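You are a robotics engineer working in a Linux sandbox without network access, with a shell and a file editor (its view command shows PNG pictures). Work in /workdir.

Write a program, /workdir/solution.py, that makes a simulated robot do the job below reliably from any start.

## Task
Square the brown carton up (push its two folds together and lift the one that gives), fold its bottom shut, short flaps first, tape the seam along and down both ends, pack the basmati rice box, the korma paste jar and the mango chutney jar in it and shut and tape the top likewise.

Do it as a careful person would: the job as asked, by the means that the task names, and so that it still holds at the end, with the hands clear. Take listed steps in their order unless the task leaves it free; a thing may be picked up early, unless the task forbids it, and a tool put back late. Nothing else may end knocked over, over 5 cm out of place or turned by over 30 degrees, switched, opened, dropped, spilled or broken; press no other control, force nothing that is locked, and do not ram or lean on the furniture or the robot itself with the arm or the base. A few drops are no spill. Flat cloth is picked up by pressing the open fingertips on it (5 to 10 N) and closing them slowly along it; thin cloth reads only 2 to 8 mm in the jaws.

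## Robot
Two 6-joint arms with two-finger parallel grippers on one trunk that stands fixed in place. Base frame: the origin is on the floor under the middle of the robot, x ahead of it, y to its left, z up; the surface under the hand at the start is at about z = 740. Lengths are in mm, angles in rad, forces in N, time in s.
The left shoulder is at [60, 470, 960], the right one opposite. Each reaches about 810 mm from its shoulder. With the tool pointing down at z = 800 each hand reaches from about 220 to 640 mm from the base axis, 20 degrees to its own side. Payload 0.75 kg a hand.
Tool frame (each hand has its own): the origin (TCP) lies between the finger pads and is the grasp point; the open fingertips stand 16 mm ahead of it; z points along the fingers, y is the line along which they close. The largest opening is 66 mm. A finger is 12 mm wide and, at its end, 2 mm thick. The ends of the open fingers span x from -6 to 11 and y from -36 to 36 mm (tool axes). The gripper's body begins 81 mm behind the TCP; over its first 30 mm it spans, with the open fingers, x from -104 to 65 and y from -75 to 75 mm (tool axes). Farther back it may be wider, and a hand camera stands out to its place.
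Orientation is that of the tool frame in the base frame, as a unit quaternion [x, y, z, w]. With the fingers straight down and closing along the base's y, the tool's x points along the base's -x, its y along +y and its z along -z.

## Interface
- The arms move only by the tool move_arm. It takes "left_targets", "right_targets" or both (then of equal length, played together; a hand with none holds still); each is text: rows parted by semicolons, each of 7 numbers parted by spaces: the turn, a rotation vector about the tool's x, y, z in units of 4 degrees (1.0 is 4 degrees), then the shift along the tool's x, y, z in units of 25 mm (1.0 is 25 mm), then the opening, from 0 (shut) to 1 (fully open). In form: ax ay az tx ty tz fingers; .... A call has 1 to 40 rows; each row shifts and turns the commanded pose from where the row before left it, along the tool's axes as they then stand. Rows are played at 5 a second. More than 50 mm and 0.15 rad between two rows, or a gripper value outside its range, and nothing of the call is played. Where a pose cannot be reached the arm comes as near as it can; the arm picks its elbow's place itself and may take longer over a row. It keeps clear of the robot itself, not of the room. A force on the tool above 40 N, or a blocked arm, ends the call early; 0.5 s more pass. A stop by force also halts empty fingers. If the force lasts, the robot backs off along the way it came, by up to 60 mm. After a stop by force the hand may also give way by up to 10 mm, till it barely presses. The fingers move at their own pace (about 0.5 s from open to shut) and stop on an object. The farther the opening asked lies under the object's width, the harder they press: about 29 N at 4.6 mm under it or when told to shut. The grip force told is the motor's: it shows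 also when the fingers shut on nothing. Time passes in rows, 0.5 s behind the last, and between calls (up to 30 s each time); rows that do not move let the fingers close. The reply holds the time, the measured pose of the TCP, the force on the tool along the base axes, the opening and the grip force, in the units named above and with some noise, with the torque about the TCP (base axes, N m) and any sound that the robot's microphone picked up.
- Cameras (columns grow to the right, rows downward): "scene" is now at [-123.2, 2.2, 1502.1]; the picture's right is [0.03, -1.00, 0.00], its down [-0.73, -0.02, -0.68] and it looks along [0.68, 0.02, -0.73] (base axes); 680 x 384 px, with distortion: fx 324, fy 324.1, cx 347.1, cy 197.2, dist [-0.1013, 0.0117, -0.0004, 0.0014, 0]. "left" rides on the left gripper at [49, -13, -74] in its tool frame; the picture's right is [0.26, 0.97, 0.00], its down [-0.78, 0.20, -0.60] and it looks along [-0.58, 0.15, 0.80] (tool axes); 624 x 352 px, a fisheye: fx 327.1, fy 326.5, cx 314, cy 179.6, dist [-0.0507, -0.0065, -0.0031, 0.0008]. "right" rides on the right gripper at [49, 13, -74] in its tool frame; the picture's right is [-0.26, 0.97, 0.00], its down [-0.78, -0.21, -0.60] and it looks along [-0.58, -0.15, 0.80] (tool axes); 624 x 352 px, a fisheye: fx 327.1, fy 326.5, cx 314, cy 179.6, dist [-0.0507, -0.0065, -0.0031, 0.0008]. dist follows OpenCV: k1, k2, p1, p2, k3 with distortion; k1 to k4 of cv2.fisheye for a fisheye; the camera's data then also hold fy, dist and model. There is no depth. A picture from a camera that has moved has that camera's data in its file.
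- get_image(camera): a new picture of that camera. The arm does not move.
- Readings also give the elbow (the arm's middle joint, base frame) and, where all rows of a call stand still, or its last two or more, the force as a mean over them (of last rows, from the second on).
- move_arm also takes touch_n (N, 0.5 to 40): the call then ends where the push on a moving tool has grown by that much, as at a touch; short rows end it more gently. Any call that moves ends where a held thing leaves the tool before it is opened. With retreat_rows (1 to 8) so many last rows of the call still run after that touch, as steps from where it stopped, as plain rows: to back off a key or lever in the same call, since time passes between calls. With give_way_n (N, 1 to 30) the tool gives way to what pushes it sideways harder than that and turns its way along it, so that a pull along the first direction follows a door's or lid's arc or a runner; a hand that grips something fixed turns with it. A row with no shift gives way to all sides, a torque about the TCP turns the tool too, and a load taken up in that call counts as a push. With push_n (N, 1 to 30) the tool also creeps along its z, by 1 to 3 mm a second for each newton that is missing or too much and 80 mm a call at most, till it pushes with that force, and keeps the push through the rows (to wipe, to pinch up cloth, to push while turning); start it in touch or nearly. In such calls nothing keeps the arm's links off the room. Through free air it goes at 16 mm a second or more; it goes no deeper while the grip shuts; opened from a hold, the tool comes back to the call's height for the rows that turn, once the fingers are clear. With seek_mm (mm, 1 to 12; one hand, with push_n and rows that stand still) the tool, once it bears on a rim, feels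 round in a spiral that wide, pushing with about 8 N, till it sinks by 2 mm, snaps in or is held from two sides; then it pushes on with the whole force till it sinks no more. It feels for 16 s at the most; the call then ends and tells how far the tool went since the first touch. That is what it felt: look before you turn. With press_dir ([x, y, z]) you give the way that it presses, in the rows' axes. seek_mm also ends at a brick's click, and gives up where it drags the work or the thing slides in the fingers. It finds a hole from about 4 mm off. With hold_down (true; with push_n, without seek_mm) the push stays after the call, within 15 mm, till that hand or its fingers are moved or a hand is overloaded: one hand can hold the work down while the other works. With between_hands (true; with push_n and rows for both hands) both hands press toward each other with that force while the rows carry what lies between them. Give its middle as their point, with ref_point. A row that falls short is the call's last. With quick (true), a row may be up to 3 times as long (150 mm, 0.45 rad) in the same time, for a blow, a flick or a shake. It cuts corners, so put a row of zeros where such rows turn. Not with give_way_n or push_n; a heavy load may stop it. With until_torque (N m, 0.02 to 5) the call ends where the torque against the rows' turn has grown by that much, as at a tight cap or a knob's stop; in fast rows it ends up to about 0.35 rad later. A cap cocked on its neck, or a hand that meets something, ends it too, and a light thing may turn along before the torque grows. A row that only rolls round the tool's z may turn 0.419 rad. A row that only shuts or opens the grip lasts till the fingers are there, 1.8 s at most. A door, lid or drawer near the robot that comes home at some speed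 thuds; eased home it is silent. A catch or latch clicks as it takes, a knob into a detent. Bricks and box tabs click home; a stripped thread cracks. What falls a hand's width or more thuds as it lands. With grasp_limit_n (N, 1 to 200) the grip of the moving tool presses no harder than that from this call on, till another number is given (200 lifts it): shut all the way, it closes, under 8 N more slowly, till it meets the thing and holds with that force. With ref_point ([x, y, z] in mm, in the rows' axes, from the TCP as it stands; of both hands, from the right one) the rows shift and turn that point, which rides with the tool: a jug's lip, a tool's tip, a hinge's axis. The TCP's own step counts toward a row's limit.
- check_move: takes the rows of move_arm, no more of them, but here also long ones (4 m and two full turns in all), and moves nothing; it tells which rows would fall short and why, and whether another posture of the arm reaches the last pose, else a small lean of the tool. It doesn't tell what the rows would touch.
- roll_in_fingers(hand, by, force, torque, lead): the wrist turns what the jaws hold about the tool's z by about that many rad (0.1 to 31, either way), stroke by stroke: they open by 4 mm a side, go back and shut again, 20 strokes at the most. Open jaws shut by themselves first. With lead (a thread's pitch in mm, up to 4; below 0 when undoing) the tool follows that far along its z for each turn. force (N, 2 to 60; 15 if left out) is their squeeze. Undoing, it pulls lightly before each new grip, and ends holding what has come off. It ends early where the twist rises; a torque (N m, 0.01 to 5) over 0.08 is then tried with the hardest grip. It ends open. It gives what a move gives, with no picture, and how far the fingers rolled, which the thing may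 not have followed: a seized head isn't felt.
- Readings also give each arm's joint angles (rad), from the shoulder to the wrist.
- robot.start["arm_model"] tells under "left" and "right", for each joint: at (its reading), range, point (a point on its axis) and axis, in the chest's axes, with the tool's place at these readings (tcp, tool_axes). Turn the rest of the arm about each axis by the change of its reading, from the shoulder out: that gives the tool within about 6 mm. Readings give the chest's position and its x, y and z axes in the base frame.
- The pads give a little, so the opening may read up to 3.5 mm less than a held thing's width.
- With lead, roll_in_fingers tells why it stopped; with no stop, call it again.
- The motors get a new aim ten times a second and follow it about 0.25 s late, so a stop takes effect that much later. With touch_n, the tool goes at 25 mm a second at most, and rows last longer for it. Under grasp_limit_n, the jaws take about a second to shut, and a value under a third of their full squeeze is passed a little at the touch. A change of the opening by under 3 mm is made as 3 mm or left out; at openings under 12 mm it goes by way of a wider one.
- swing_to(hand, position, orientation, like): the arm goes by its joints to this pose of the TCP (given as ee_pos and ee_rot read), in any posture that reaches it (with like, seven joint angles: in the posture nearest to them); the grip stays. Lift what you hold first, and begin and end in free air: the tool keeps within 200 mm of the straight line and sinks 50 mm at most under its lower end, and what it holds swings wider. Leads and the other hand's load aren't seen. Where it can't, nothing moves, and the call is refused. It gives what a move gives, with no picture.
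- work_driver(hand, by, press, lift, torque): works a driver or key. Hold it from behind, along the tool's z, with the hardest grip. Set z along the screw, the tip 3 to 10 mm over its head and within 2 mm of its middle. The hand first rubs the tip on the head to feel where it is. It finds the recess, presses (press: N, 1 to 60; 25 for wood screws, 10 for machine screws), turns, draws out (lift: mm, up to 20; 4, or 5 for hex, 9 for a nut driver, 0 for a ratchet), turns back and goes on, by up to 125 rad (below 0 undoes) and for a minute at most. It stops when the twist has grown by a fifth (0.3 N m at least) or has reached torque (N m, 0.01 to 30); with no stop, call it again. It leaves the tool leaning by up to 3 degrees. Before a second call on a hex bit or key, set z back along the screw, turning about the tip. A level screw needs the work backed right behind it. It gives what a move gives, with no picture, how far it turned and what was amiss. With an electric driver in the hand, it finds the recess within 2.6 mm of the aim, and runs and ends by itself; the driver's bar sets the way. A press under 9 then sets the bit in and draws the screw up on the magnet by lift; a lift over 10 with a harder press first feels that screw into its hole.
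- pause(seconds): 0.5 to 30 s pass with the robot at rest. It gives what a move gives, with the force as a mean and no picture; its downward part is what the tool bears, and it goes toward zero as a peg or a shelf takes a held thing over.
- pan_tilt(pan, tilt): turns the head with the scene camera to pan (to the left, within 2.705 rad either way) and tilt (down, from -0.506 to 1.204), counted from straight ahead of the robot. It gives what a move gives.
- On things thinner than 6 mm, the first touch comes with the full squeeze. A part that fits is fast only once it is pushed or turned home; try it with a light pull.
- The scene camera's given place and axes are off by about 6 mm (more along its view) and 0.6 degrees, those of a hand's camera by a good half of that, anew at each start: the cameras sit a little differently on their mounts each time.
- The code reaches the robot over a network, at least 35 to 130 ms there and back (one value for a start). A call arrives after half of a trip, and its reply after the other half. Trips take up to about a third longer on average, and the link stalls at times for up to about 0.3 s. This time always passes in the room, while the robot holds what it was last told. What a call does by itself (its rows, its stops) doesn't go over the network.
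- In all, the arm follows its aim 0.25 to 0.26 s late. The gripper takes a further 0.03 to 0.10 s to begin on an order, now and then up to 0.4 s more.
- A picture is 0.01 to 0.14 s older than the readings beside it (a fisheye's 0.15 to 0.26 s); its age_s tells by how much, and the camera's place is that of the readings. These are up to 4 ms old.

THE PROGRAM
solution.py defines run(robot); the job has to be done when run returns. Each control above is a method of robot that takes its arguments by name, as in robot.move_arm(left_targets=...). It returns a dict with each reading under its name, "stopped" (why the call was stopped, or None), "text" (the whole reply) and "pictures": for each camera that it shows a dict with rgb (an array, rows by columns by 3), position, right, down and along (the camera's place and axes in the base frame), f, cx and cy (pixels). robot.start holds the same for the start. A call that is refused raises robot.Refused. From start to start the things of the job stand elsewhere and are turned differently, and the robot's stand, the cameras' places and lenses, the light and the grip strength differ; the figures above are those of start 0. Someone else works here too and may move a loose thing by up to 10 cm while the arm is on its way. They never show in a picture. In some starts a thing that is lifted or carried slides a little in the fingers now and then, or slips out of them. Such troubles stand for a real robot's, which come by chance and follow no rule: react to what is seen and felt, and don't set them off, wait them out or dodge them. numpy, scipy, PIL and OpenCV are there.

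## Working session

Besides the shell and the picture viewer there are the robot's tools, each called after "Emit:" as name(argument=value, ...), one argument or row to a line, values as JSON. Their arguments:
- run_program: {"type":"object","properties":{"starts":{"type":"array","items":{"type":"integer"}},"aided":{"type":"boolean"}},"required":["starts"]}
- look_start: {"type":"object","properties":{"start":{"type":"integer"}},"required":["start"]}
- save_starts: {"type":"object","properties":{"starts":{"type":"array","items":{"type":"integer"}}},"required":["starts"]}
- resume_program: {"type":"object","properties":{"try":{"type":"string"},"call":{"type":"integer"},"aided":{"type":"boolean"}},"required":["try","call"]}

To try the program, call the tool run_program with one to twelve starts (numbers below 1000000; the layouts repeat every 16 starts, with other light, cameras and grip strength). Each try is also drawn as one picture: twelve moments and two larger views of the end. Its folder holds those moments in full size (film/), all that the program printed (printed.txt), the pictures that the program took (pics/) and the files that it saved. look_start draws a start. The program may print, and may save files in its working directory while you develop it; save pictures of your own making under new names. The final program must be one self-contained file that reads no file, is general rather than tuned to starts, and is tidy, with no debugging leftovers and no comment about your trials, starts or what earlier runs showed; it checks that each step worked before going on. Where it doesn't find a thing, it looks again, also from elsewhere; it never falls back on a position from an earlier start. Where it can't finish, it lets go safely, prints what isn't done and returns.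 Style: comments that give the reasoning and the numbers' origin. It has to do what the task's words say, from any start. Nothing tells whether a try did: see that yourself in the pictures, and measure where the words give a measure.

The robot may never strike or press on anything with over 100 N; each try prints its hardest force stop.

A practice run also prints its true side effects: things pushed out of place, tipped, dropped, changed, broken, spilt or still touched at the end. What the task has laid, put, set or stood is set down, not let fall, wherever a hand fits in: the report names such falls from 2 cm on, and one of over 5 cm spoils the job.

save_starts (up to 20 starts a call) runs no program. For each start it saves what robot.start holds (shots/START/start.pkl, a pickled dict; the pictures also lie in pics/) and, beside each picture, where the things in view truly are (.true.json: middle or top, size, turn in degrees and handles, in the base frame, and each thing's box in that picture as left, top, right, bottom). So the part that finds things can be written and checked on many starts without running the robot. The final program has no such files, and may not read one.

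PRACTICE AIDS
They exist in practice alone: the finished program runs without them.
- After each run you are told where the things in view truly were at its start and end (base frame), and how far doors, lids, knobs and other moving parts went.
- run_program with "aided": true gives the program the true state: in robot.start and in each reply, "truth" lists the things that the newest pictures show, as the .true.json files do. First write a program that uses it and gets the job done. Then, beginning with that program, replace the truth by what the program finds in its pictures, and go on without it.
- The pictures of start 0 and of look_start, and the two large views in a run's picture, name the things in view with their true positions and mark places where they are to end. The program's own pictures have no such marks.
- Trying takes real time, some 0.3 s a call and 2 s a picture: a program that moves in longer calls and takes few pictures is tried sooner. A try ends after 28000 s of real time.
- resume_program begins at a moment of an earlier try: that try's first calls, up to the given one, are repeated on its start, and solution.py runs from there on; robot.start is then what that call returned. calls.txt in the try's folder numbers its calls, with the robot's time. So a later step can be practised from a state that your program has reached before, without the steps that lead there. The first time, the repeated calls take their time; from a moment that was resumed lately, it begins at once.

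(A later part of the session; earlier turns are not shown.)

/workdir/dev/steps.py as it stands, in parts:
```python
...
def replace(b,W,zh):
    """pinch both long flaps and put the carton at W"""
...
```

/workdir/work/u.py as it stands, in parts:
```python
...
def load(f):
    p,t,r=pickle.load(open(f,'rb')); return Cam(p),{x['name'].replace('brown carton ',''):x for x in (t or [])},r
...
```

```bash
cd /workdir && sed -n 330,640p src/e_job.py
```

```text
            def pose(h, s):
                p, axes, _ = plain(frame, shear, s)
                return within_reach(h, Pose(p + up * Z, axes @ spin[h]), axes[:, 1])
            return both(pose)

        arms.come({h: pose.gripping(0.75) for h, pose in poses(carton.frame, carton.shear, 45).items()}, height + 45)
        arms.glide(poses(carton.frame, carton.shear), step=10, rest=1)
        arms.grip({h: 0 for h in HANDS})
        if min(map(arms.width, HANDS)) < 1.5:
            raise Setback("a short flap is not in the jaws")
        return poses

    def steer(self, poses):
        """Brings the pinched carton square to its place. The pads give in twist, so the eyes have the last word."""
        aim, across = WORK, WORK.psi + 90
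        for _ in range(4):
            self.arms.glide(poses(aim, across - aim.psi), step=8, spin=3, rest=1)
            frame = self.look(frame=WORK, shear=90)
            if frame.near(WORK, 7, 2) and abs(self.carton.shear - 90.5) < 2.5:
                break
            aim = Frame(aim.c + WORK.c - frame.c, aim.psi + WORK.psi - frame.psi)
            across += WORK.psi + 90.5 - frame.psi - self.carton.shear

    def square(self):
        """Card springs back, so the corners are bent as far past square as they go."""
        poses = self.pinch_short_flaps(60)
        halfway = Frame((STANDING_AT.c + WORK.c) / 2, WORK.psi / 2)
        ways = [poses(STANDING_AT, 90), poses(STANDING_AT, 135), poses(halfway, 135 - halfway.psi)]
        self.arms.glide({h: [way[h] for way in ways[:2]] for h in HANDS}, step=12, spin=4, rest=2)
        self.arms.glide(ways[2], step=12, spin=4)
        self.steer(poses)

    # --- flaps ---------------------------------------------------------------------------------

    # A fingertip's way round a short flap: the flap's angle, the radius, the hand's lean, the push in N.
    FOLD_IN = ((20, 64, 20, 2), (40, 62, 20, 3), (55, 60, 20, 3))
    FOLD_DOWN = ((75, 59, 20, 1), (95, 58, 20))
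    CREASE = ((120, 55, 14), (145, 50, 6), (165, 46, 0, -1), (190, 46, 0, -2))
    BACK_OUT = ((150, 46, 4), (115, 50, 12), (65, 52, 15))

    def fold_short_bottom(self):
        """The squared carton still springs back by 10 degrees, and then its short flaps jam on the long ones.

        So the left hand presses it on the table till the right flap is far enough in to keep it square.
        """
        arms, frame, high = self.arms, self.carton.frame, HINGE[BOTTOM_UP] + 120

        def way(hand, *stages, **more):
            return [on_short_flap(hand, frame, BOTTOM_UP, *stage, **more) for stage in stages]

        pinch = arms.aim["left"]
        arms.shift({"left": Z * (arms.measured("left").p[2] - 10 - pinch.p[2])}, step=6, rest=1)
        # Once it is let go, the right flap's spring pushes the light carton some 25 mm toward the left hand.
        for hand, gap in (("right", 24), ("left", 48)):
            arms.let_go({hand: 0.6})
            arms.glide({hand: arms.raised(hand, high)}, step=14)
            arms.come({hand: way(hand, (0, 64, 20), gap=gap)[0]}, high)
            arms.glide({hand: way(hand, *self.FOLD_IN)}, step=7, rest=1)
        arms.glide({h: way(h, *self.FOLD_DOWN) for h in HANDS}, step=7, rest=1)
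        arms.glide({h: way(h, *self.CREASE) for h in HANDS}, step=7, spin=4, rest=3)
        arms.glide({h: way(h, *self.BACK_OUT) for h in HANDS}, step=8, spin=4)
        arms.leave(HANDS, high)
        self.look(flaps=(85, 85, 0, 0, 0, 0, 0, 0))

    def fold_long_bottom(self):
        arms, frame = self.arms, self.carton.frame
        arms.come(both(lambda h, s: on_long_flap(h, frame, BOTTOM_UP, 0, gap=30)), HINGE[BOTTOM_UP] + 115)
        arms.glide(both(lambda h, s: [on_long_flap(h, frame, BOTTOM_UP, a) for a in (0, 20, 40, 60, 75, 90, 100)]),
                   step=7, rest=5)
        arms.glide(both(lambda h, s: on_long_flap(h, frame, BOTTOM_UP, 50, up=30)), step=10)
        arms.leave(HANDS, HINGE[BOTTOM_UP] + 105)
        self.look(flaps=(90, 90, 50, 50, 0, 0, 0, 0))

    def splay(self):
        arms = self.arms
        for pair, half, drop, most, lean, camera, flaps in (
                ("u", HALF_LONG, SHORT_DROP, 78, 14, -135, (-32, -32, 0, 0)),
                ("w", HALF_SHORT, 0, 90, 18, 135, (-32, -32, -28, -28))):
            frame = self.carton.frame

            def way(*stages):
                return both(lambda h, s: [on_flap(h, frame, s * getattr(frame, pair), half, HINGE[UPRIGHT] - drop,
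                                                  -angle, 54, lean, camera, gap=-gap) for angle, gap in stages])

            arms.come({h: poses[0] for h, poses in way((0, 16)).items()}, HINGE[UPRIGHT] + 120)
            arms.glide(way(*[(angle, 5) for angle in np.linspace(15, most, 5)]), step=7, rest=3)
            arms.glide(way((most - 25, 12), (40, 12), (15, 12)), step=10)
            arms.leave(HANDS, HINGE[UPRIGHT] + 120)
            self.look(flaps=(90, 90, 90, 90, *flaps))

    def fold_top(self):
        arms, frame = self.arms, self.look()
        high = HINGE[UPRIGHT] + 120

        def short(hand, *stages, **more):
            aside = 22 * frame.w if hand == "left" else 0
            return [on_short_flap(hand, frame, UPRIGHT, *stage, aside=aside, **more) for stage in stages]

        arms.come({h: short(h, (-60, 83, 20), gap=0)[0] for h in HANDS}, high)
        arms.glide({h: short(h, (-25, 64, 20), (-5, 64, 20), *self.FOLD_IN, *self.FOLD_DOWN) for h in HANDS}, step=7, spin=4)
        arms.glide({"left": short("left", *[(112, 52, 12)] * 4), "right": short("right", *self.CREASE)},
                   step=7, spin=4, rest=3)
        arms.glide({"right": short("right", *self.BACK_OUT)}, step=8, spin=4)
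        for hand in ("right", "left"):
            arms.leave([hand], high)
            arms.come({hand: on_long_flap(hand, frame, UPRIGHT, -62, 86, gap=0)}, high)
            arms.glide({hand: [on_long_flap(hand, frame, UPRIGHT, a) for a in (-22, -5, 20, 45, 70, 90, 102)]},
                       step=7, rest=3)
        arms.glide(both(lambda h, s: on_long_flap(h, frame, UPRIGHT, 50, up=30)), step=10)
        arms.leave(HANDS, high)
        self.look(flaps=(90, 90, 90, 90, 90, 90, 50, 50))

    # --- tape ----------------------------------------------------------------------------------

    def take_gun(self):
        arms = self.arms
        gun = self.eyes.gun()
        grip = Pose(gun.at(-13, -47, TABLE + 28), turn(Z, gun.psi + 180) @ DOWN @ turn(Y, GUN_LEAN), 0.8)
        arms.swing({"right": grip.shifted(200 * Z)})
        arms.glide({"right": grip.shifted(60 * Z)}, step=20, rest=1)
        arms.settle({"right": grip.p})
        self.eyes.gun_under_hand(gun)
        arms.shift({"right": -60 * Z}, step=10, rest=1)
        arms.grip({"right": 0})
        if not 17 < arms.width("right") < 27:
            raise Setback("the tape gun's handle is not in the jaws")
        self.gun_rest = arms.measured("right")._replace(axes=grip.axes)
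        self.roller = ROLLER
        arms.shift({"right": 200 * Z}, step=12)

    def put_gun_back(self):
        arms, rest = self.arms, self.gun_rest
        arms.swing({"right": rest.shifted(200 * Z)}, step=25, spin=6)
        arms.glide({"right": rest.shifted(30 * Z)}, step=12, rest=1)
        arms.settle({"right": rest.p})
        arms.set_down({"right": rest.p[2]})
        arms.grip({"right": 0.8})
        self.gun_rest = None
        arms.shift({"right": 150 * Z}, step=15)
        arms.put_at("right", HOME["right"])

    def gun_pose(self, frame, u, w, z, tilt):
        nose = -Z * cos(tilt) + frame.u * sin(tilt)
        axes = tool_axes(frame.w, np.cross(frame.w, nose)) @ turn(Y, GUN_LEAN)
        return Pose(frame.at(u, w, z) - axes @ self.roller, axes)

    def roller_at(self, frame):
        pose = self.arms.measured("right")
        return frame.local(pose.p + pose.axes @ self.roller)

    def roll(self, frame, u=0, w=0, z=0, tilt=0, push=None, step=5, rest=0):
        """Shifts the roller and tilts the gun about it; with push (a force), pressing all the way."""
        aim = self.arms.aim["right"]
        axes = turn(frame.w, tilt) @ aim.axes
        goal = Pose(aim.p + (aim.axes - axes) @ self.roller + u * frame.u + w * frame.w + z * Z, axes)
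        options = {} if push is None else dict(push_n=norm(push), press_dir=(aim.axes.T @ unit(push)).tolist())
        self.arms.glide({"right": goal}, step=step, spin=3, rest=rest, **options)
        if push is not None:
            self.arms.aim["right"] = self.arms.aim["right"]._replace(p=self.arms.measured("right").p + 8 * unit(push))

    def place_roller(self, frame, u, z):
        for _ in range(2):
            self.roller = self.eyes.roller(self.roller)
            miss = vec(u, 0, z) - self.roller_at(frame)
            if norm(miss) < 3:
                break
            self.roll(frame, *miss, step=8, rest=1)

    def press_on(self, tip, outward, lean):
        arms = self.arms
        hover = fingers_at("left", tip, outward, lean, 0, grip=1)
        arms.glide({"left": hover}, step=12, spin=5, rest=1)
        arms.settle({"left": hover.p})

    def tape(self):
        self.slide_home()
        arms, frame = self.arms, self.carton.frame
        top = HINGE[self.carton.stance] + 2
        shut = (90,) * 8 if self.carton.stance == UPRIGHT else (90, 90, 90, 90, 0, 0, 0, 0)

        seam = fingers_at("left", frame.at(72, 0, top + 75), frame.u, 30, 0, grip=1)
        arms.come({"left": seam}, top + 100)
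        arms.settle({"left": seam.p})
        arms.shift({"left": -82 * Z}, step=8, rest=1)
        arms.grip({"left": 0.66})
        frame = self.look(flaps=shut)

        self.take_gun()
        arms.swing({"right": self.gun_pose(frame, -175, -40, top + 20, 22)}, step=25, spin=6)
        arms.glide({"right": self.gun_pose(frame, -170, 0, top - 10, 25)}, step=12, rest=1)
        self.place_roller(frame, -165, top - 10)
        self.place_roller(frame, -150, top - 52)
        self.roll(frame, u=-88 - self.roller_at(frame)[0], rest=1)
        for _ in range(6):
            u, w, z = self.roller_at(frame)
            if z > top + 8:
                break
            self.roll(frame, w=-0.5 * w, z=min(30, top + 14 - z), step=4)
        self.roll(frame, tilt=-15)
        self.roll(frame, z=-10, push=-4 * Z, step=3)

        def along(*stops):
            for stop in stops:
                u, w, _ = self.roller_at(frame)
                self.roll(frame, u=stop - u, w=-0.7 * w, push=-3.5 * Z, step=6)

        along(-104, -45, 15)
        arms.shift({"left": 45 * Z}, step=12)
        self.press_on(frame.at(45, 52, top + 35), frame.w, 45)
        arms.shift({"left": -42 * Z}, step=8, rest=1)
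        frame = self.look()
        self.roller = self.eyes.roller(self.roller)
        along(65, 112)

        self.roll(frame, z=25, rest=1)
        self.roll(frame, u=15, tilt=-35)
        self.roll(frame, tilt=-32, rest=1)
        self.place_roller(frame, 140, top - 7)
        self.roll(frame, u=-12, push=-6 * frame.u, step=3, rest=3)
        for _ in range(4):
            self.roll(frame, z=-15, push=-6 * frame.u, step=3)
        self.roll(frame, u=30, rest=1)
        arms.heard = ""
        for _ in range(4):
            aim = arms.aim["right"]
            arms.glide({"right": Pose(aim.p + 25 * Z, turn(frame.w, 10) @ aim.axes)}, spin=3, rest=1)
        arms.put_at("right", arms.measured("right"))
        arms.glide({"right": [self.gun_pose(frame, 170, 0, top + 70, -10), self.gun_pose(frame, 60, -150, top + 80, 0)]},
                   step=18)
        arms.leave(["left"], top + 100)
        self.put_gun_back()
        self.look()
        self.eyes.tape_on(self.carton)

    # --- turning over --------------------------------------------------------------------------

    def take_by_the_ends(self, w, z):
        """Squeezes the end walls between two fingertips, 17 mm of overreach giving about 10 N.

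        Gives a function that moves the fingertips through stages of frame, w, z and gap from the walls.
        """
        arms, frame = self.arms, self.carton.frame

        def poses(frame, w, z, gap=-17):
            return both(lambda h, s: fingers_at(h, frame.at(s * (HALF_LONG + CARD + gap), w, z),
                                                frame.u if s > 0 else -unit(frame.u + 0.5 * frame.w),
                                                35, -90 if s > 0 else 180))

        hover = poses(frame, w, z, 22)
        arms.come(hover, HINGE[self.carton.stance] + 100)
        arms.settle({h: pose.p for h, pose in hover.items()}, weights=(1, 1, 1), within=7)
        offset = {h: arms.aim[h].p - hover[h].p for h in HANDS}

        def through(*stages, **options):
            ways = [poses(*stage) for stage in stages]
            arms.glide({h: [way[h].shifted(offset[h]) for way in ways] for h in HANDS}, **options)

        through((frame, w, z), step=5, rest=2)
        return through

    def slide_home(self):
        """Slides the carton back to its place when the work has pushed it off."""
        for _ in range(3):
            frame = self.carton.frame
            if frame.near(WORK, 14, 4):
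                return
            z = HINGE[self.carton.stance] - 22
            through = self.take_by_the_ends(0, z)
            through((WORK, 4, z), step=6, spin=2, rest=1)
            through((WORK, 4, z, 25), step=7)
            self.arms.leave(HANDS, HINGE[self.carton.stance] + 100)
            self.look(frame=WORK)

    def tip_over(self):
        frame, (w, z) = self.carton.frame, TIP_AT
        through = self.take_by_the_ends(w, z)
        through(*[(frame, w + dw, z + dz) for dw, dz in ((2, 15), (7, 30), (20, 50), (45, 72), (75, 85))], step=5, rest=2)
        through((WORK, 10, TABLE + 105 - w), (WORK, 10, TABLE + 78 - w), step=7, spin=2, rest=1)
        through((WORK, 10, TABLE + 80 - w, 25), step=8)
        self.arms.leave(HANDS, TABLE + 230)
        self.look(stance=ON_SIDE, frame=Frame(WORK.at(0, 35, 0), WORK.psi))

    def set_upright(self):
        arms, frame = self.arms, self.carton.frame

        def pose(frame, w, z, pitch):
            p, axes, _ = pinching(frame, frame.at(0, w, z), pitch, -22)
            return within_reach("right", Pose(p, axes @ turn(Z, 180)), axes[:, 1])

        before = pose(frame, -HALF_WALL - 105, 912, 40).gripping(1)
        arms.swing({"right": pose(frame, -HALF_WALL - 110, 1000, 45).gripping(1)})
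        arms.glide({"right": before}, step=20, rest=1)
        arms.settle({"right": before.p}, weights=(1, 1, 1))
        arms.shift({"right": 48 * frame.w - 12 * Z}, step=10, rest=1)
        arms.grip({"right": 0})
        if arms.width("right") < 1.5:
            raise Setback("the top flap is not in the jaws")
        arms.glide({"right": [pose(frame, -HALF_WALL - 50, 950, 58), pose(frame, -HALF_WALL - 15, 1005, 80),
                              pose(WORK, -45, 1015, 88)]}, step=10, spin=4, rest=2)
        arms.glide({"right": [pose(WORK, w, z, pitch) for w, z, pitch in
                              ((-35, 980, 88), (16, 960, 88), (55, 930, 85), (77, 903, 82))]}, step=8, rest=1)
        arms.let_go({"right": 0.6})
        arms.leave(["right"], TABLE + 220)
        self.look(stance=UPRIGHT, frame=WORK)

    STEPS = ("begin", "make_room", "fetch_all", "open_up", "stand_up", "square", "fold_short_bottom", "fold_long_bottom", "tape",
             "tip_over", "set_upright", "slide_home", "splay", "pack", "fold_top", "tape")


TIP_AT = (-60, 853)
```

```bash
cd /workdir && cat st sl rr lg; ./sl 3 15 15 105 | tail -30; grep -n "gun\|GUN" runs/105_start3/log.txt | head; ls runs/105_start3/p | tail -20
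```

```text
#!/bin/bash
# st [run] : last step and failure of each start
n=${1:-$(ls /workdir/runs | sort | tail -1 | cut -c1-3)}
for d in $(ls -d /workdir/runs/${n}_* | sort -V); do echo "## $(basename $d) $(grep '^== ' $d/log.txt | tail -1)"; grep 'Setback\|GiveUp\|Error\|MOVED\|thud\|^!!' $d/log.txt | grep -v raise| cut -c1-150; done
#!/bin/bash
# sl start step [laststep] [run]: log of these steps
n=${4:-$(ls /workdir/runs | sort | tail -1 | cut -c1-3)}
awk -v a=$2 -v b=${3:-$2} '/^== [0-9]/{f=($2>=a&&$2<=b)} f' /workdir/runs/${n}_start$1/log.txt | grep -v '^  File\|^Trace\|^ *$\|^    [a-z]' | sed 's/\[ \+/[/g; s/  \+/ /g; s/ lw=90//; s/ t0//; s/ w0.0//g' | cut -c1-${W:-165}
#!/bin/bash
cd /workdir; ./lg ${1:-170} | grep -v '^  File\|^Traceback\|getattr(job\|raise Setback\|self.play\|self.glide'
#!/bin/bash
# lg [width] : logs of the newest run (all its starts)
n=$(ls /workdir/runs | sort | tail -1 | cut -c1-3)
for d in $(ls -d /workdir/runs/${n}_* | sort -V); do echo "#### $(basename $d)"; grep -v '^ *$' $d/log.txt | cut -c1-${1:-200}; done
== 15 tape @318 t=644 real 1128
 [319] l [229 85 942] e[1 4 -5] F[-1 3 2] w65.9 | (341,-61) 60 btf=53 ftf=47 ltf=88 lw=89 rtf=88
 [320] l [269 -17 927] e[-3 3 -9] F[-3 10 0] w65.9 | (341,-61) 60 btf=53 ftf=47 ltf=88 lw=89 rtf=88
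 [321] l [272 -24 864] e[0 -4 10] F[-3 0 19] w64.6 | (341,-61) 60 lw=89
 [322] l [272 -26 864] e[0 -5 11] F[-2 3 15] w45.8 | (341,-61) 60 lw=89
 [323] upright [341. -60.9] psi 60.1 sh 89 flaps [90 90 90 90 90 90 90 90] tilt 0 z 792 
 [325] r [412 -471 966] e[-2 1 -2] F[2 0 3] w52.5 | (341,-61) 60 lw=89
 [326] r [413 -472 828] e[-1 0 0] F[1 0 4] w52.5 | (341,-61) 60 lw=89
 >>[328] stopped in row 7 (right hand): the force on the tool passed its limit at 40 N (the readings are from after the stop); the commanded pose is now the measured
 [328] r [428 -474 794] e[13 -2 26] F[-2 0 -6] w52.5 | (341,-61) 60 lw=89
<run_path>.Setback: stopped in row 7 (right hand): the force on the tool passed its limit at 40 N (the readings are from after the stop); the commanded pose is now t
217:   no carton in truth {'wooden bead', 'lid', 'red candle', 'basmati rice box', 'red tape gun', 'gold star', 'korma paste jar', 'mango chutney jar', 'brown carton', 'white candle'}
330:    self.take_gun()
332:  File "solution.py", line 842, in take_gun
245s.pkl
246s.pkl
249l.pkl
263.true
263s.pkl
264s.pkl
267l.pkl
282.true
282s.pkl
283s.pkl
286l.pkl
298.true
298s.pkl
318.true
318s.pkl
323.true
323s.pkl
324s.pkl
327r.pkl
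329s.pkl
```

```bash
cd /workdir && ./sl 3 8 8 105 | cut -c1-170; cat dev/geo.py
```

```text
== 8 tape @133 t=238 real 386
 [134] l [215 100 1011] e[-3 5 -8] F[-2 8 -2] w65.8 | (331,-45) 61 bbf=48 fbf=49 ftf=2 lbf=87 lw=89 rbf=87
 [135] l [258 -4 1002] e[-3 3 -5] F[-2 5 0] w65.8 | (331,-45) 61 bbf=48 fbf=49 ftf=2 lbf=87 lw=89 rbf=87
 [136] l [260 -11 939] e[-1 -5 13] F[-2 -3 19] w64.3 | (330,-45) 61 ftf=2 lw=89
 [137] l [260 -11 939] e[0 -4 13] F[-2 2 15] w45.8 | (330,-47) 62 ftf=3 lw=89
 [138] bottom up [329.5 -46.8] psi 61.7 sh 89 flaps [90 90 90 90 -1 0 3 -1] tilt 0 z 866 
 [140] r [409 -490 966] e[-1 2 -2] F[2 -2 3] w52.6 | (329,-47) 62 ftf=3 lw=89
 [141] r [411 -492 828] e[1 0 0] F[2 0 5] w52.6 | (329,-47) 62 ftf=3 lw=89
 [143] r [409 -493 768] e[-1 -1 0] F[1 -2 5] w52.6 | (329,-46) 62 ftf=3 lw=89
 [144] r [409 -495 767] e[-1 -3 -1] F[2 -2 4] w21.8 | (329,-46) 62 ftf=3 lw=89
 [145] r [403 -490 951] e[-7 2 -17] F[2 0 -10] w21.8 | (329,-47) 62 ftf=3 lw=89
 [146] r [554 -216 1089] e[1 -4 -17] F[-15 -3 -8] w21.8 | (329,-47) 62 ftf=3 lw=89
 [147] r [574 -182 1053] e[0 -3 -18] F[-17 -4 -9] w21.8 | (329,-47) 62 ftf=3 lw=89
 [148] roller [208.7 32.7 11.3] [-159.5 2. 878.7]
 [149] r [578 -181 1084] e[0 2 -16] F[-20 -4 -10] w21.8 | (329,-47) 62 ftf=3 lw=89
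 [150] roller [209.8 29.8 11.5] [-164.7 5.5 908.5]
 [151] r [580 -187 1078] e[4 1 -24] F[15 4 0] w21.8 | (329,-47) 62 ftf=3 lw=89
 [152] roller [208.8 32.4 11.3] [-165.4 -0.5 904.6]
 [153] r [566 -183 1031] e[3 -2 -33] F[22 5 -2] w21.8 | (329,-47) 62 ftf=3 lw=89
 [154] roller [209.4 31.3 10.4] [-150.3 -6.5 858. ]
 [155] r [567 -178 1046] e[1 -3 -27] F[-6 -2 -9] w21.8 | (329,-47) 62 ftf=3 lw=89
 [156] r [526 -160 1045] e[14 -15 -28] F[20 3 -2] w22.6 | (329,-47) 62 ftf=3 lw=89
 [157] r [524 -157 1072] e[12 -12 -31] F[4 -1 -8] w22.7 | (329,-47) 62 ftf=3 lw=89
 [158] r [523 -154 1111] e[11 -11 -22] F[-4 -4 -8] w22.9 | (329,-47) 62 ftf=3 lw=89
 [159] r [472 -117 1131] e[4 3 -26] F[14 9 2] w21.8 | (329,-46) 62 ftf=3 lw=89
 [160] r [472 -119 1129] e[3 1 -18] F[12 7 6] w21.8 | (329,-46) 62 ftf=3 lw=89
 [161] r [480 -132 1129] e[-4 1 8] F[-1 1 -2] w21.8 | (329,-46) 62 ftf=3 lw=89
 [162] r [436 -110 1128] e[6 -3 7] F[13 7 4] w21.9 | (329,-46) 62 ftf=3 lw=89
 [163] r [376 -77 1126] e[-1 2 6] F[8 8 4] w21.9 | (329,-46) 62 ftf=3 lw=89
 [164] l [260 -2 948] e[-1 5 -23] F[0 -1 -6] w43.4 | (331,-42) 61 btf=2 lw=89
 [165] l [317 34 955] e[-3 4 -10] F[-8 8 0] w65.9 | (331,-42) 61 btf=2 lw=89
 [166] l [321 25 936] e[1 -5 12] F[3 -3 16] w65.9 | (330,-43) 61 btf=2 lw=89
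 [167] bottom up [330.3 -43.3] psi 61.1 sh 89 flaps [90 90 90 90 -1 0 0 2] tilt 0 z 866 
 [168] roller [202.1 37.5 16.5] [21.8 2.6 935. ]
 [169] r [337 -58 1124] e[0 -1 6] F[7 7 7] w21.9 | (330,-43) 61 btf=2 lw=89
 [170] r [287 -36 1118] e[-7 1 2] F[1 3 0] w21.9 | (330,-43) 61 btf=2 lw=89
 [171] r [287 -40 1136] e[0 -3 1] F[-5 -8 -10] w21.9 | (330,-43) 61 btf=2 lw=89
 [172] r [167 27 1145] e[2 -3 3] F[1 -12 -11] w21.9 | (330,-43) 61 btf=2 lw=89
 [173] r [81 76 1086] e[1 -2 2] F[4 -13 -6] w21.9 | (330,-43) 61 btf=2 lw=89
 [174] roller [178.2 38.8 23. ] [148.6 2.1 954.3]
 [175] r [86 69 1039] e[0 -2 -3] F[-4 10 -3] w21.9 | (330,-43) 61 btf=2 lw=89
 [176] roller [176.6 41.5 25.7] [142.6 0.1 906.6]
 [177] r [86 69 1039] e[-2 -1 -8] F[-4 11 -5] w21.9 | (330,-43) 61 btf=2 lw=89
 [178] r [103 57 1038] e[4 -8 -9] F[-7 17 -5] w22.7 | (330,-43) 61 btf=2 lw=89
 [179] r [107 54 1024] e[-3 1 1] F[-8 15 -5] w23.2 | (330,-43) 61 btf=2 lw=89
 [180] r [110 50 1011] e[-5 1 2] F[-7 15 -5] w23.4 | (330,-43) 61 btf=2 lw=89
 [181] r [116 47 999] e[-1 1 3] F[-7 13 -4] w24.2 | (331,-43) 61 btf=2 lw=89
 [182] r [117 46 991] e[-6 3 7] F[-7 10 -2] w24.2 | (333,-45) 62 lw=89
 [183] r [112 53 992] e[15 -4 1] F[3 -12 -4] w24.3 | (333,-45) 62 lw=89
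 [184] r [109 56 1002] e[11 -1 -14] F[-2 6 -9] w24.3 | (333,-45) 62 lw=89
 >>[185] heard: snap
 [185] r [110 56 1027] e[12 -1 -14] F[0 3 -9] w23.7 | (333,-45) 62 lw=89
 [186] r [109 57 1050] e[11 0 -16] F[-2 4 -9] w23.7 | (333,-45) 62 lw=89
 [187] r [109 59 1074] e[12 2 -16] F[-2 3 -9] w23.7 | (333,-45) 62 lw=89
 [188] r [108 59 1065] e[11 2 -26] F[0 1 -1] w23.7 | 
 [189] r [230 -185 1165] e[1 3 -11] F[4 6 0] w22.6 | (333,-45) 62 lw=89
 [190] l [267 125 1008] e[3 0 -11] F[8 -7 -1] w65.9 | (333,-45) 62 lw=89
 [191] l [302 469 1056] e[38 344 37] F[8 -1 2] w65.9 | 
 [192] r [412 -452 981] e[-3 1 -5] F[0 0 1] w21.8 | (333,-45) 62 
 [193] r [406 -492 960] e[-4 3 -7] F[-1 -1 1] w21.8 | (333,-45) 62 
 [194] r [405 -493 793] e[-4 2 -4] F[-2 0 3] w21.8 | (333,-45) 62 
 [195] r [404 -494 776] e[-6 1 -4] F[-4 1 6] w21.8 | (333,-45) 62 
 [196] r [403 -494 773] e[-6 1 -3] F[-4 1 5] w21.8 | (333,-45) 62 
 [197] r [404 -494 768] e[-6 1 -4] F[-4 0 5] w21.8 | (333,-45) 62 
 [198] r [404 -494 766] e[-5 0 -2] F[-5 0 7] w21.8 | (333,-45) 62 
 [199] r [407 -494 766] e[-3 0 1] F[-8 0 16] w21.8 | (333,-45) 62 
 [200] r [405 -494 763] e[-4 1 -2] F[-4 1 3] w52.8 | (333,-45) 62 
 [201] r [404 -495 903] e[-5 0 -11] F[1 0 -4] w52.8 | (333,-45) 62 
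 [202] r [299 -470 1052] e[-110 24 138] F[0 -1 -6] w52.8 | 
 [203] bottom up [333.3 -44.7] psi 62.1 sh 89 flaps [90 90 90 90 -1 0 0 1] tilt 0 z 866 
 [204] r [505 -157 970] e[-2 -3 -7] F[-13 -9 -3] w65.8 | (333,-45) 62 lw=89
 [205] r [506 -156 970] e[-2 -2 -7] F[-13 -9 -3] w65.8 | (333,-45) 62 lw=89
 [207] r [302 -469 1057] e[-206 -315 80] F[7 0 3] w65.8 | 
class Cam:
    def __init__(s,p):
        s.p=np.array(p['position'],float); R=np.column_stack([p['right'],p['down'],p['along']]); u,_,vt=np.linalg.svd(R); s.R=u@vt
        s.f=V(p['f'],p['fy']); s.c=V(p['cx'],p['cy']); s.k=np.array(p['dist']); s.fish=p['model']=='fisheye'; s.rgb=p.get('rgb')
    def proj(s,P):
        q=(np.asarray(P,float)-s.p)@s.R; x,y,z=q[...,0],q[...,1],q[...,2]; k=s.k
        if s.fish:
            r=np.hypot(x,y)+1e-9; t=np.arctan2(r,z); d=t*(1+k[0]*t**2+k[1]*t**4+k[2]*t**6+k[3]*t**8)/r; u,v=x*d,y*d
        else:
            x,y=x/z,y/z; r=x*x+y*y; d=1+k[0]*r+k[1]*r*r+k[4]*r**3
            u=x*d+2*k[2]*x*y+k[3]*(r+2*x*x); v=y*d+k[2]*(r+2*y*y)+2*k[3]*x*y
        return np.stack([u,v],-1)*s.f+s.c
    def ray(s,uv):
        uv=np.asarray(uv,float); K=np.array([[s.f[0],0,s.c[0]],[0,s.f[1],s.c[1]],[0,0,1]]); a=uv.reshape(-1,1,2)
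        n=(cv2.fisheye.undistortPoints(a,K,s.k) if s.fish else cv2.undistortPoints(a,K,s.k)).reshape(uv.shape)
        d=np.concatenate([n,np.ones(n.shape[:-1]+(1,))],-1)@s.R.T; return d/np.linalg.norm(d,axis=-1,keepdims=True)
    def at(s,uv,z):
        d=s.ray(uv); return s.p+d*((z-s.p[2])/d[...,2:])
UP,FORE,HAND=305.9,300.0,199.7
def ik(h,p,R,flip=False):
    """returns waist, shoulder, elbow, roll, pitch, twist (deg) + elbow pos; None if out of reach"""
    S=V(60,470 if h=='left' else -470,960); W=p-HAND*R[:,2]; d=W-S; r=np.hypot(*d[:2]); L=np.linalg.norm(d)
    if L>UP+FORE-3: return None
    az=np.arctan2(d[1],d[0]); e=V(np.cos(az),np.sin(az),0); side=np.cross(Z,e)
    a=np.arctan2(d[2],r)+np.arccos((UP**2+L*L-FORE**2)/(2*UP*L)); E=S+UP*(e*np.cos(a)+Z*np.sin(a)); f=(W-E)/FORE
    sh=np.pi/2-a-np.arctan2(60,300); el=np.pi/2-np.arctan2(f[2],f@e)-sh
    up=np.cross(f,side); z=R[:,2]; pitch=np.arccos(np.clip(f@z,-1,1)); roll=np.arctan2(z@side,-(z@up))
    if flip: pitch=-pitch; roll=roll-np.pi*np.sign(roll)
    ax=side*np.cos(roll)+up*np.sin(roll); tw=np.arctan2(np.cross(ax,R[:,1])@z,ax@R[:,1])
    return np.degrees([az,sh,el,roll,pitch,tw]),E

LO=V(-170,-102,4,-172,-103,-172); HI=V(170,68,176,172,124,172)
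def limits(h,poses,flip=False):
    prev=None
    for i,(p,R,*_) in enumerate(poses):
        q=ik(h,p,R,flip)
        if q is None: return f'row {i} too far {p}'
        q=q[0]
        if prev is not None: q=prev+(q-prev+180)%360-180
        if i and ((q<LO)|(q>HI)).any(): return f'row {i} joints {q}'
        if prev is not None and np.abs(q-prev).max()>45: return f'row {i} jump {prev} {q}'
        prev=q
def gunR(phi,s=Y,n=-Z):
    gx=np.cos(np.radians(phi))*n+np.sin(np.radians(phi))*s; gy=np.sin(np.radians(phi))*n-np.cos(np.radians(phi))*s
    return np.column_stack([-gx,gy,np.cross(-gx,gy)])
def readings(h,q):
    q=np.radians(q); s=-1 if h=='left' else 1
    return [float(x) for x in (s*q[0],q[1],0,q[2],s*q[3],q[4],s*q[5])]
def swing(b,h,p,R,flip):
    q=ik(h,np.asarray(p,float),R,flip)[0]
    b.call('swing_to',hand=h,position=[float(x) for x in p],orientation=[float(x) for x in Rot.from_matrix(R).as_quat()],like=readings(h,q))
    b.cmd[h][:2]=[np.array(p,float),R]; b.save()
def fk(h,q):
    az,sh,el,roll,pitch,tw=np.radians(q); S=V(60,470 if h=='left' else -470,960)
    e=V(np.cos(az),np.sin(az),0); side=np.cross(Z,e); a=np.pi/2-sh-np.arctan2(60,300); c=np.pi/2-el-sh
    E=S+UP*(e*np.cos(a)+Z*np.sin(a)); f=e*np.cos(c)+Z*np.sin(c); W=E+FORE*f; up=np.cross(f,side)
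    z=f*np.cos(pitch)+(side*np.sin(roll)-up*np.cos(roll))*np.sin(pitch); ax=side*np.cos(roll)+up*np.sin(roll)
    y=ax*np.cos(tw)+np.cross(z,ax)*np.sin(tw)
    return W+HAND*z,np.column_stack([np.cross(y,z),y,z])
def qnow(b,h):
    j=np.degrees(b.last[h+'_joint angles']); s=-1 if h=='left' else 1
    m=V(s*j[0],j[1],j[3],s*j[4],j[5],s*j[6]); q=ik(h,*b.cmd[h][:2],m[4]<0)[0]
    return m+(q-m+180)%360-180
def jposes(h,qs,g,step=35,turn=7):
    out=[]
    for q0,q1 in zip(qs,qs[1:]):
        n=2
        while True:
            P=[fk(h,q0+(q1-q0)*t) for t in np.linspace(0,1,n+1)]
            if all(np.linalg.norm(a[0]-c[0])<step and np.degrees(Rot.from_matrix(a[1].T@c[1]).magnitude())<turn for a,c in zip(P,P[1:])) and np.abs(q1-q0).max()/n<12: break
            n+=max(1,n//5)
        out+=[(p,R,g) for p,R in P[1:]]
    return out
def jmove(b,h,*qs,pts=(V(0,0,16),),hold=0,floor=800):
    P=jposes(h,[qnow(b,h)]+[np.array(q,float) for q in qs],b.cmd[h][2]); low=min((p+R@x)[2] for p,R,_ in P for x in pts)
    if low<floor: raise RuntimeError(f'jmove too low {low}')
    return b.play({h:P+P[-1:]*hold},check=False)
def best(h,p,R,b):
    """R or R turned half round, whichever is nearer in twist"""
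    q=qnow(b,h); return min((R,R@rot(Z,180)),key=lambda Q:abs(ik(h,p,Q)[0][5]-q[5]))
def goto(b,h,p,R,flip=False,**k):
    return jmove(b,h,ik(h,np.asarray(p,float),R,flip)[0],**k)
def cframe(T):
    l=np.array(T['left wall']['centre']); r=np.array(T['right wall']['centre']); u=unit((l-r)*[1,1,0]); return (l+r)/2*[1,1,0],u,np.cross(u,Z)
def sd(a): return np.sin(np.radians(a))
def cd(a): return np.cos(np.radians(a))
def iframe(T):
    t=T['inside']; u=V(cd(t['yaw']),sd(t['yaw']),0); u*=np.sign(u[1]); return np.array(t['top'])*[1,1,0],u,np.cross(u,Z)
CAM={'left':(V(49,-13,-74),unit([-.58,.15,.8])),'right':(V(49,13,-74),unit([-.58,-.15,.8]))}
def aim(h,eye,target,xhint):
    """tool pose that puts the hand camera at eye, looking at target, tool x toward xhint"""
    o,a=CAM[h]; d=unit(np.asarray(target,float)-eye)
    A=frame(a,np.cross(a,X)); B=frame(d,np.cross(d,xhint)); R=B@A.T
    return np.asarray(eye,float)-R@o,R
RO=V(-185,-45,0)
def gun(b,c,u,w):
    g=b.T['red tape gun']; C=np.array(g['centre']); H=np.array(g['handles'][0]); d=H-C
    ang=np.degrees(np.arctan2(-(d@u),d[2]))+np.degrees(np.arctan2(17,93))
    gx=-Z*cd(ang)+u*sd(ang); gy=-Z*sd(ang)-u*cd(ang); r=C+138*gx-55*gy-c
    print('      phi %.0f roller u%.0f w%.0f z%.0f'%(ang,r@u,r@w,r[2]),[k for k in b.fresh if 'tape' in k and 'gun' not in k], b.T['inside']['top'],b.T['inside']['yaw'])
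```

```bash
cd /workdir && cat > work/pk.py <<'E'
# pk.py out scale cols files... : montage of pickled pictures
import sys,pickle,numpy as np,cv2
out,sc,cols=sys.argv[1],float(sys.argv[2]),int(sys.argv[3]); ims=[]
for f in sys.argv[4:]:
    crop=None
    if ':' in f: f,c=f.split(':'); crop=list(map(int,c.split(',')))
    a=pickle.load(open(f,'rb'))[0]['rgb']
    if crop: a=a[crop[1]:crop[3],crop[0]:crop[2]]
    a=cv2.resize(np.ascontiguousarray(a),None,fx=sc,fy=sc,interpolation=cv2.INTER_CUBIC); cv2.putText(a,f.replace('runs/','')[-24:],(2,12),0,.4,(255,255,0),1); ims.append(a)
h=max(a.shape[0] for a in ims); w=max(a.shape[1] for a in ims); rows=-(-len(ims)//cols)
M=np.zeros((h*rows,w*cols,3),np.uint8)
for i,a in enumerate(ims): M[i//cols*h:i//cols*h+a.shape[0],i%cols*w:i%cols*w+a.shape[1]]=a
cv2.imwrite(out,M[...,::-1])
E
python3 work/pk.py work/a.png 1 2 runs/105_start3/p/{142r,327r,139s,329s}.pkl
python3 - <<'E'
import pickle
for f in ('139s','142r','324s','327r','329s'):
    p,t,r,n=pickle.load(open(f'/workdir/runs/105_start3/p/{f}.pkl','rb'))
    print(f,[ (x['centre'],x['yaw'],x.get('tilt'),x['handles']) for x in t if 'gun' in x['name']])
E
```

```text
139s [([454.0, -471.0, 769.0], 10.0, 0, [[365.0, -504.0, 769.0]])]
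142r [([454.0, -471.0, 769.0], 10.0, 0, [[365.0, -504.0, 769.0]])]
324s [([457.0, -449.0, 769.0], 13.0, 0, [[370.0, -488.0, 769.0]])]
327r [([457.0, -449.0, 769.0], 13.0, 0, [[370.0, -488.0, 769.0]])]
329s [([461.0, -442.0, 769.0], 11.0, 0, [[373.0, -478.0, 769.0]])]
```

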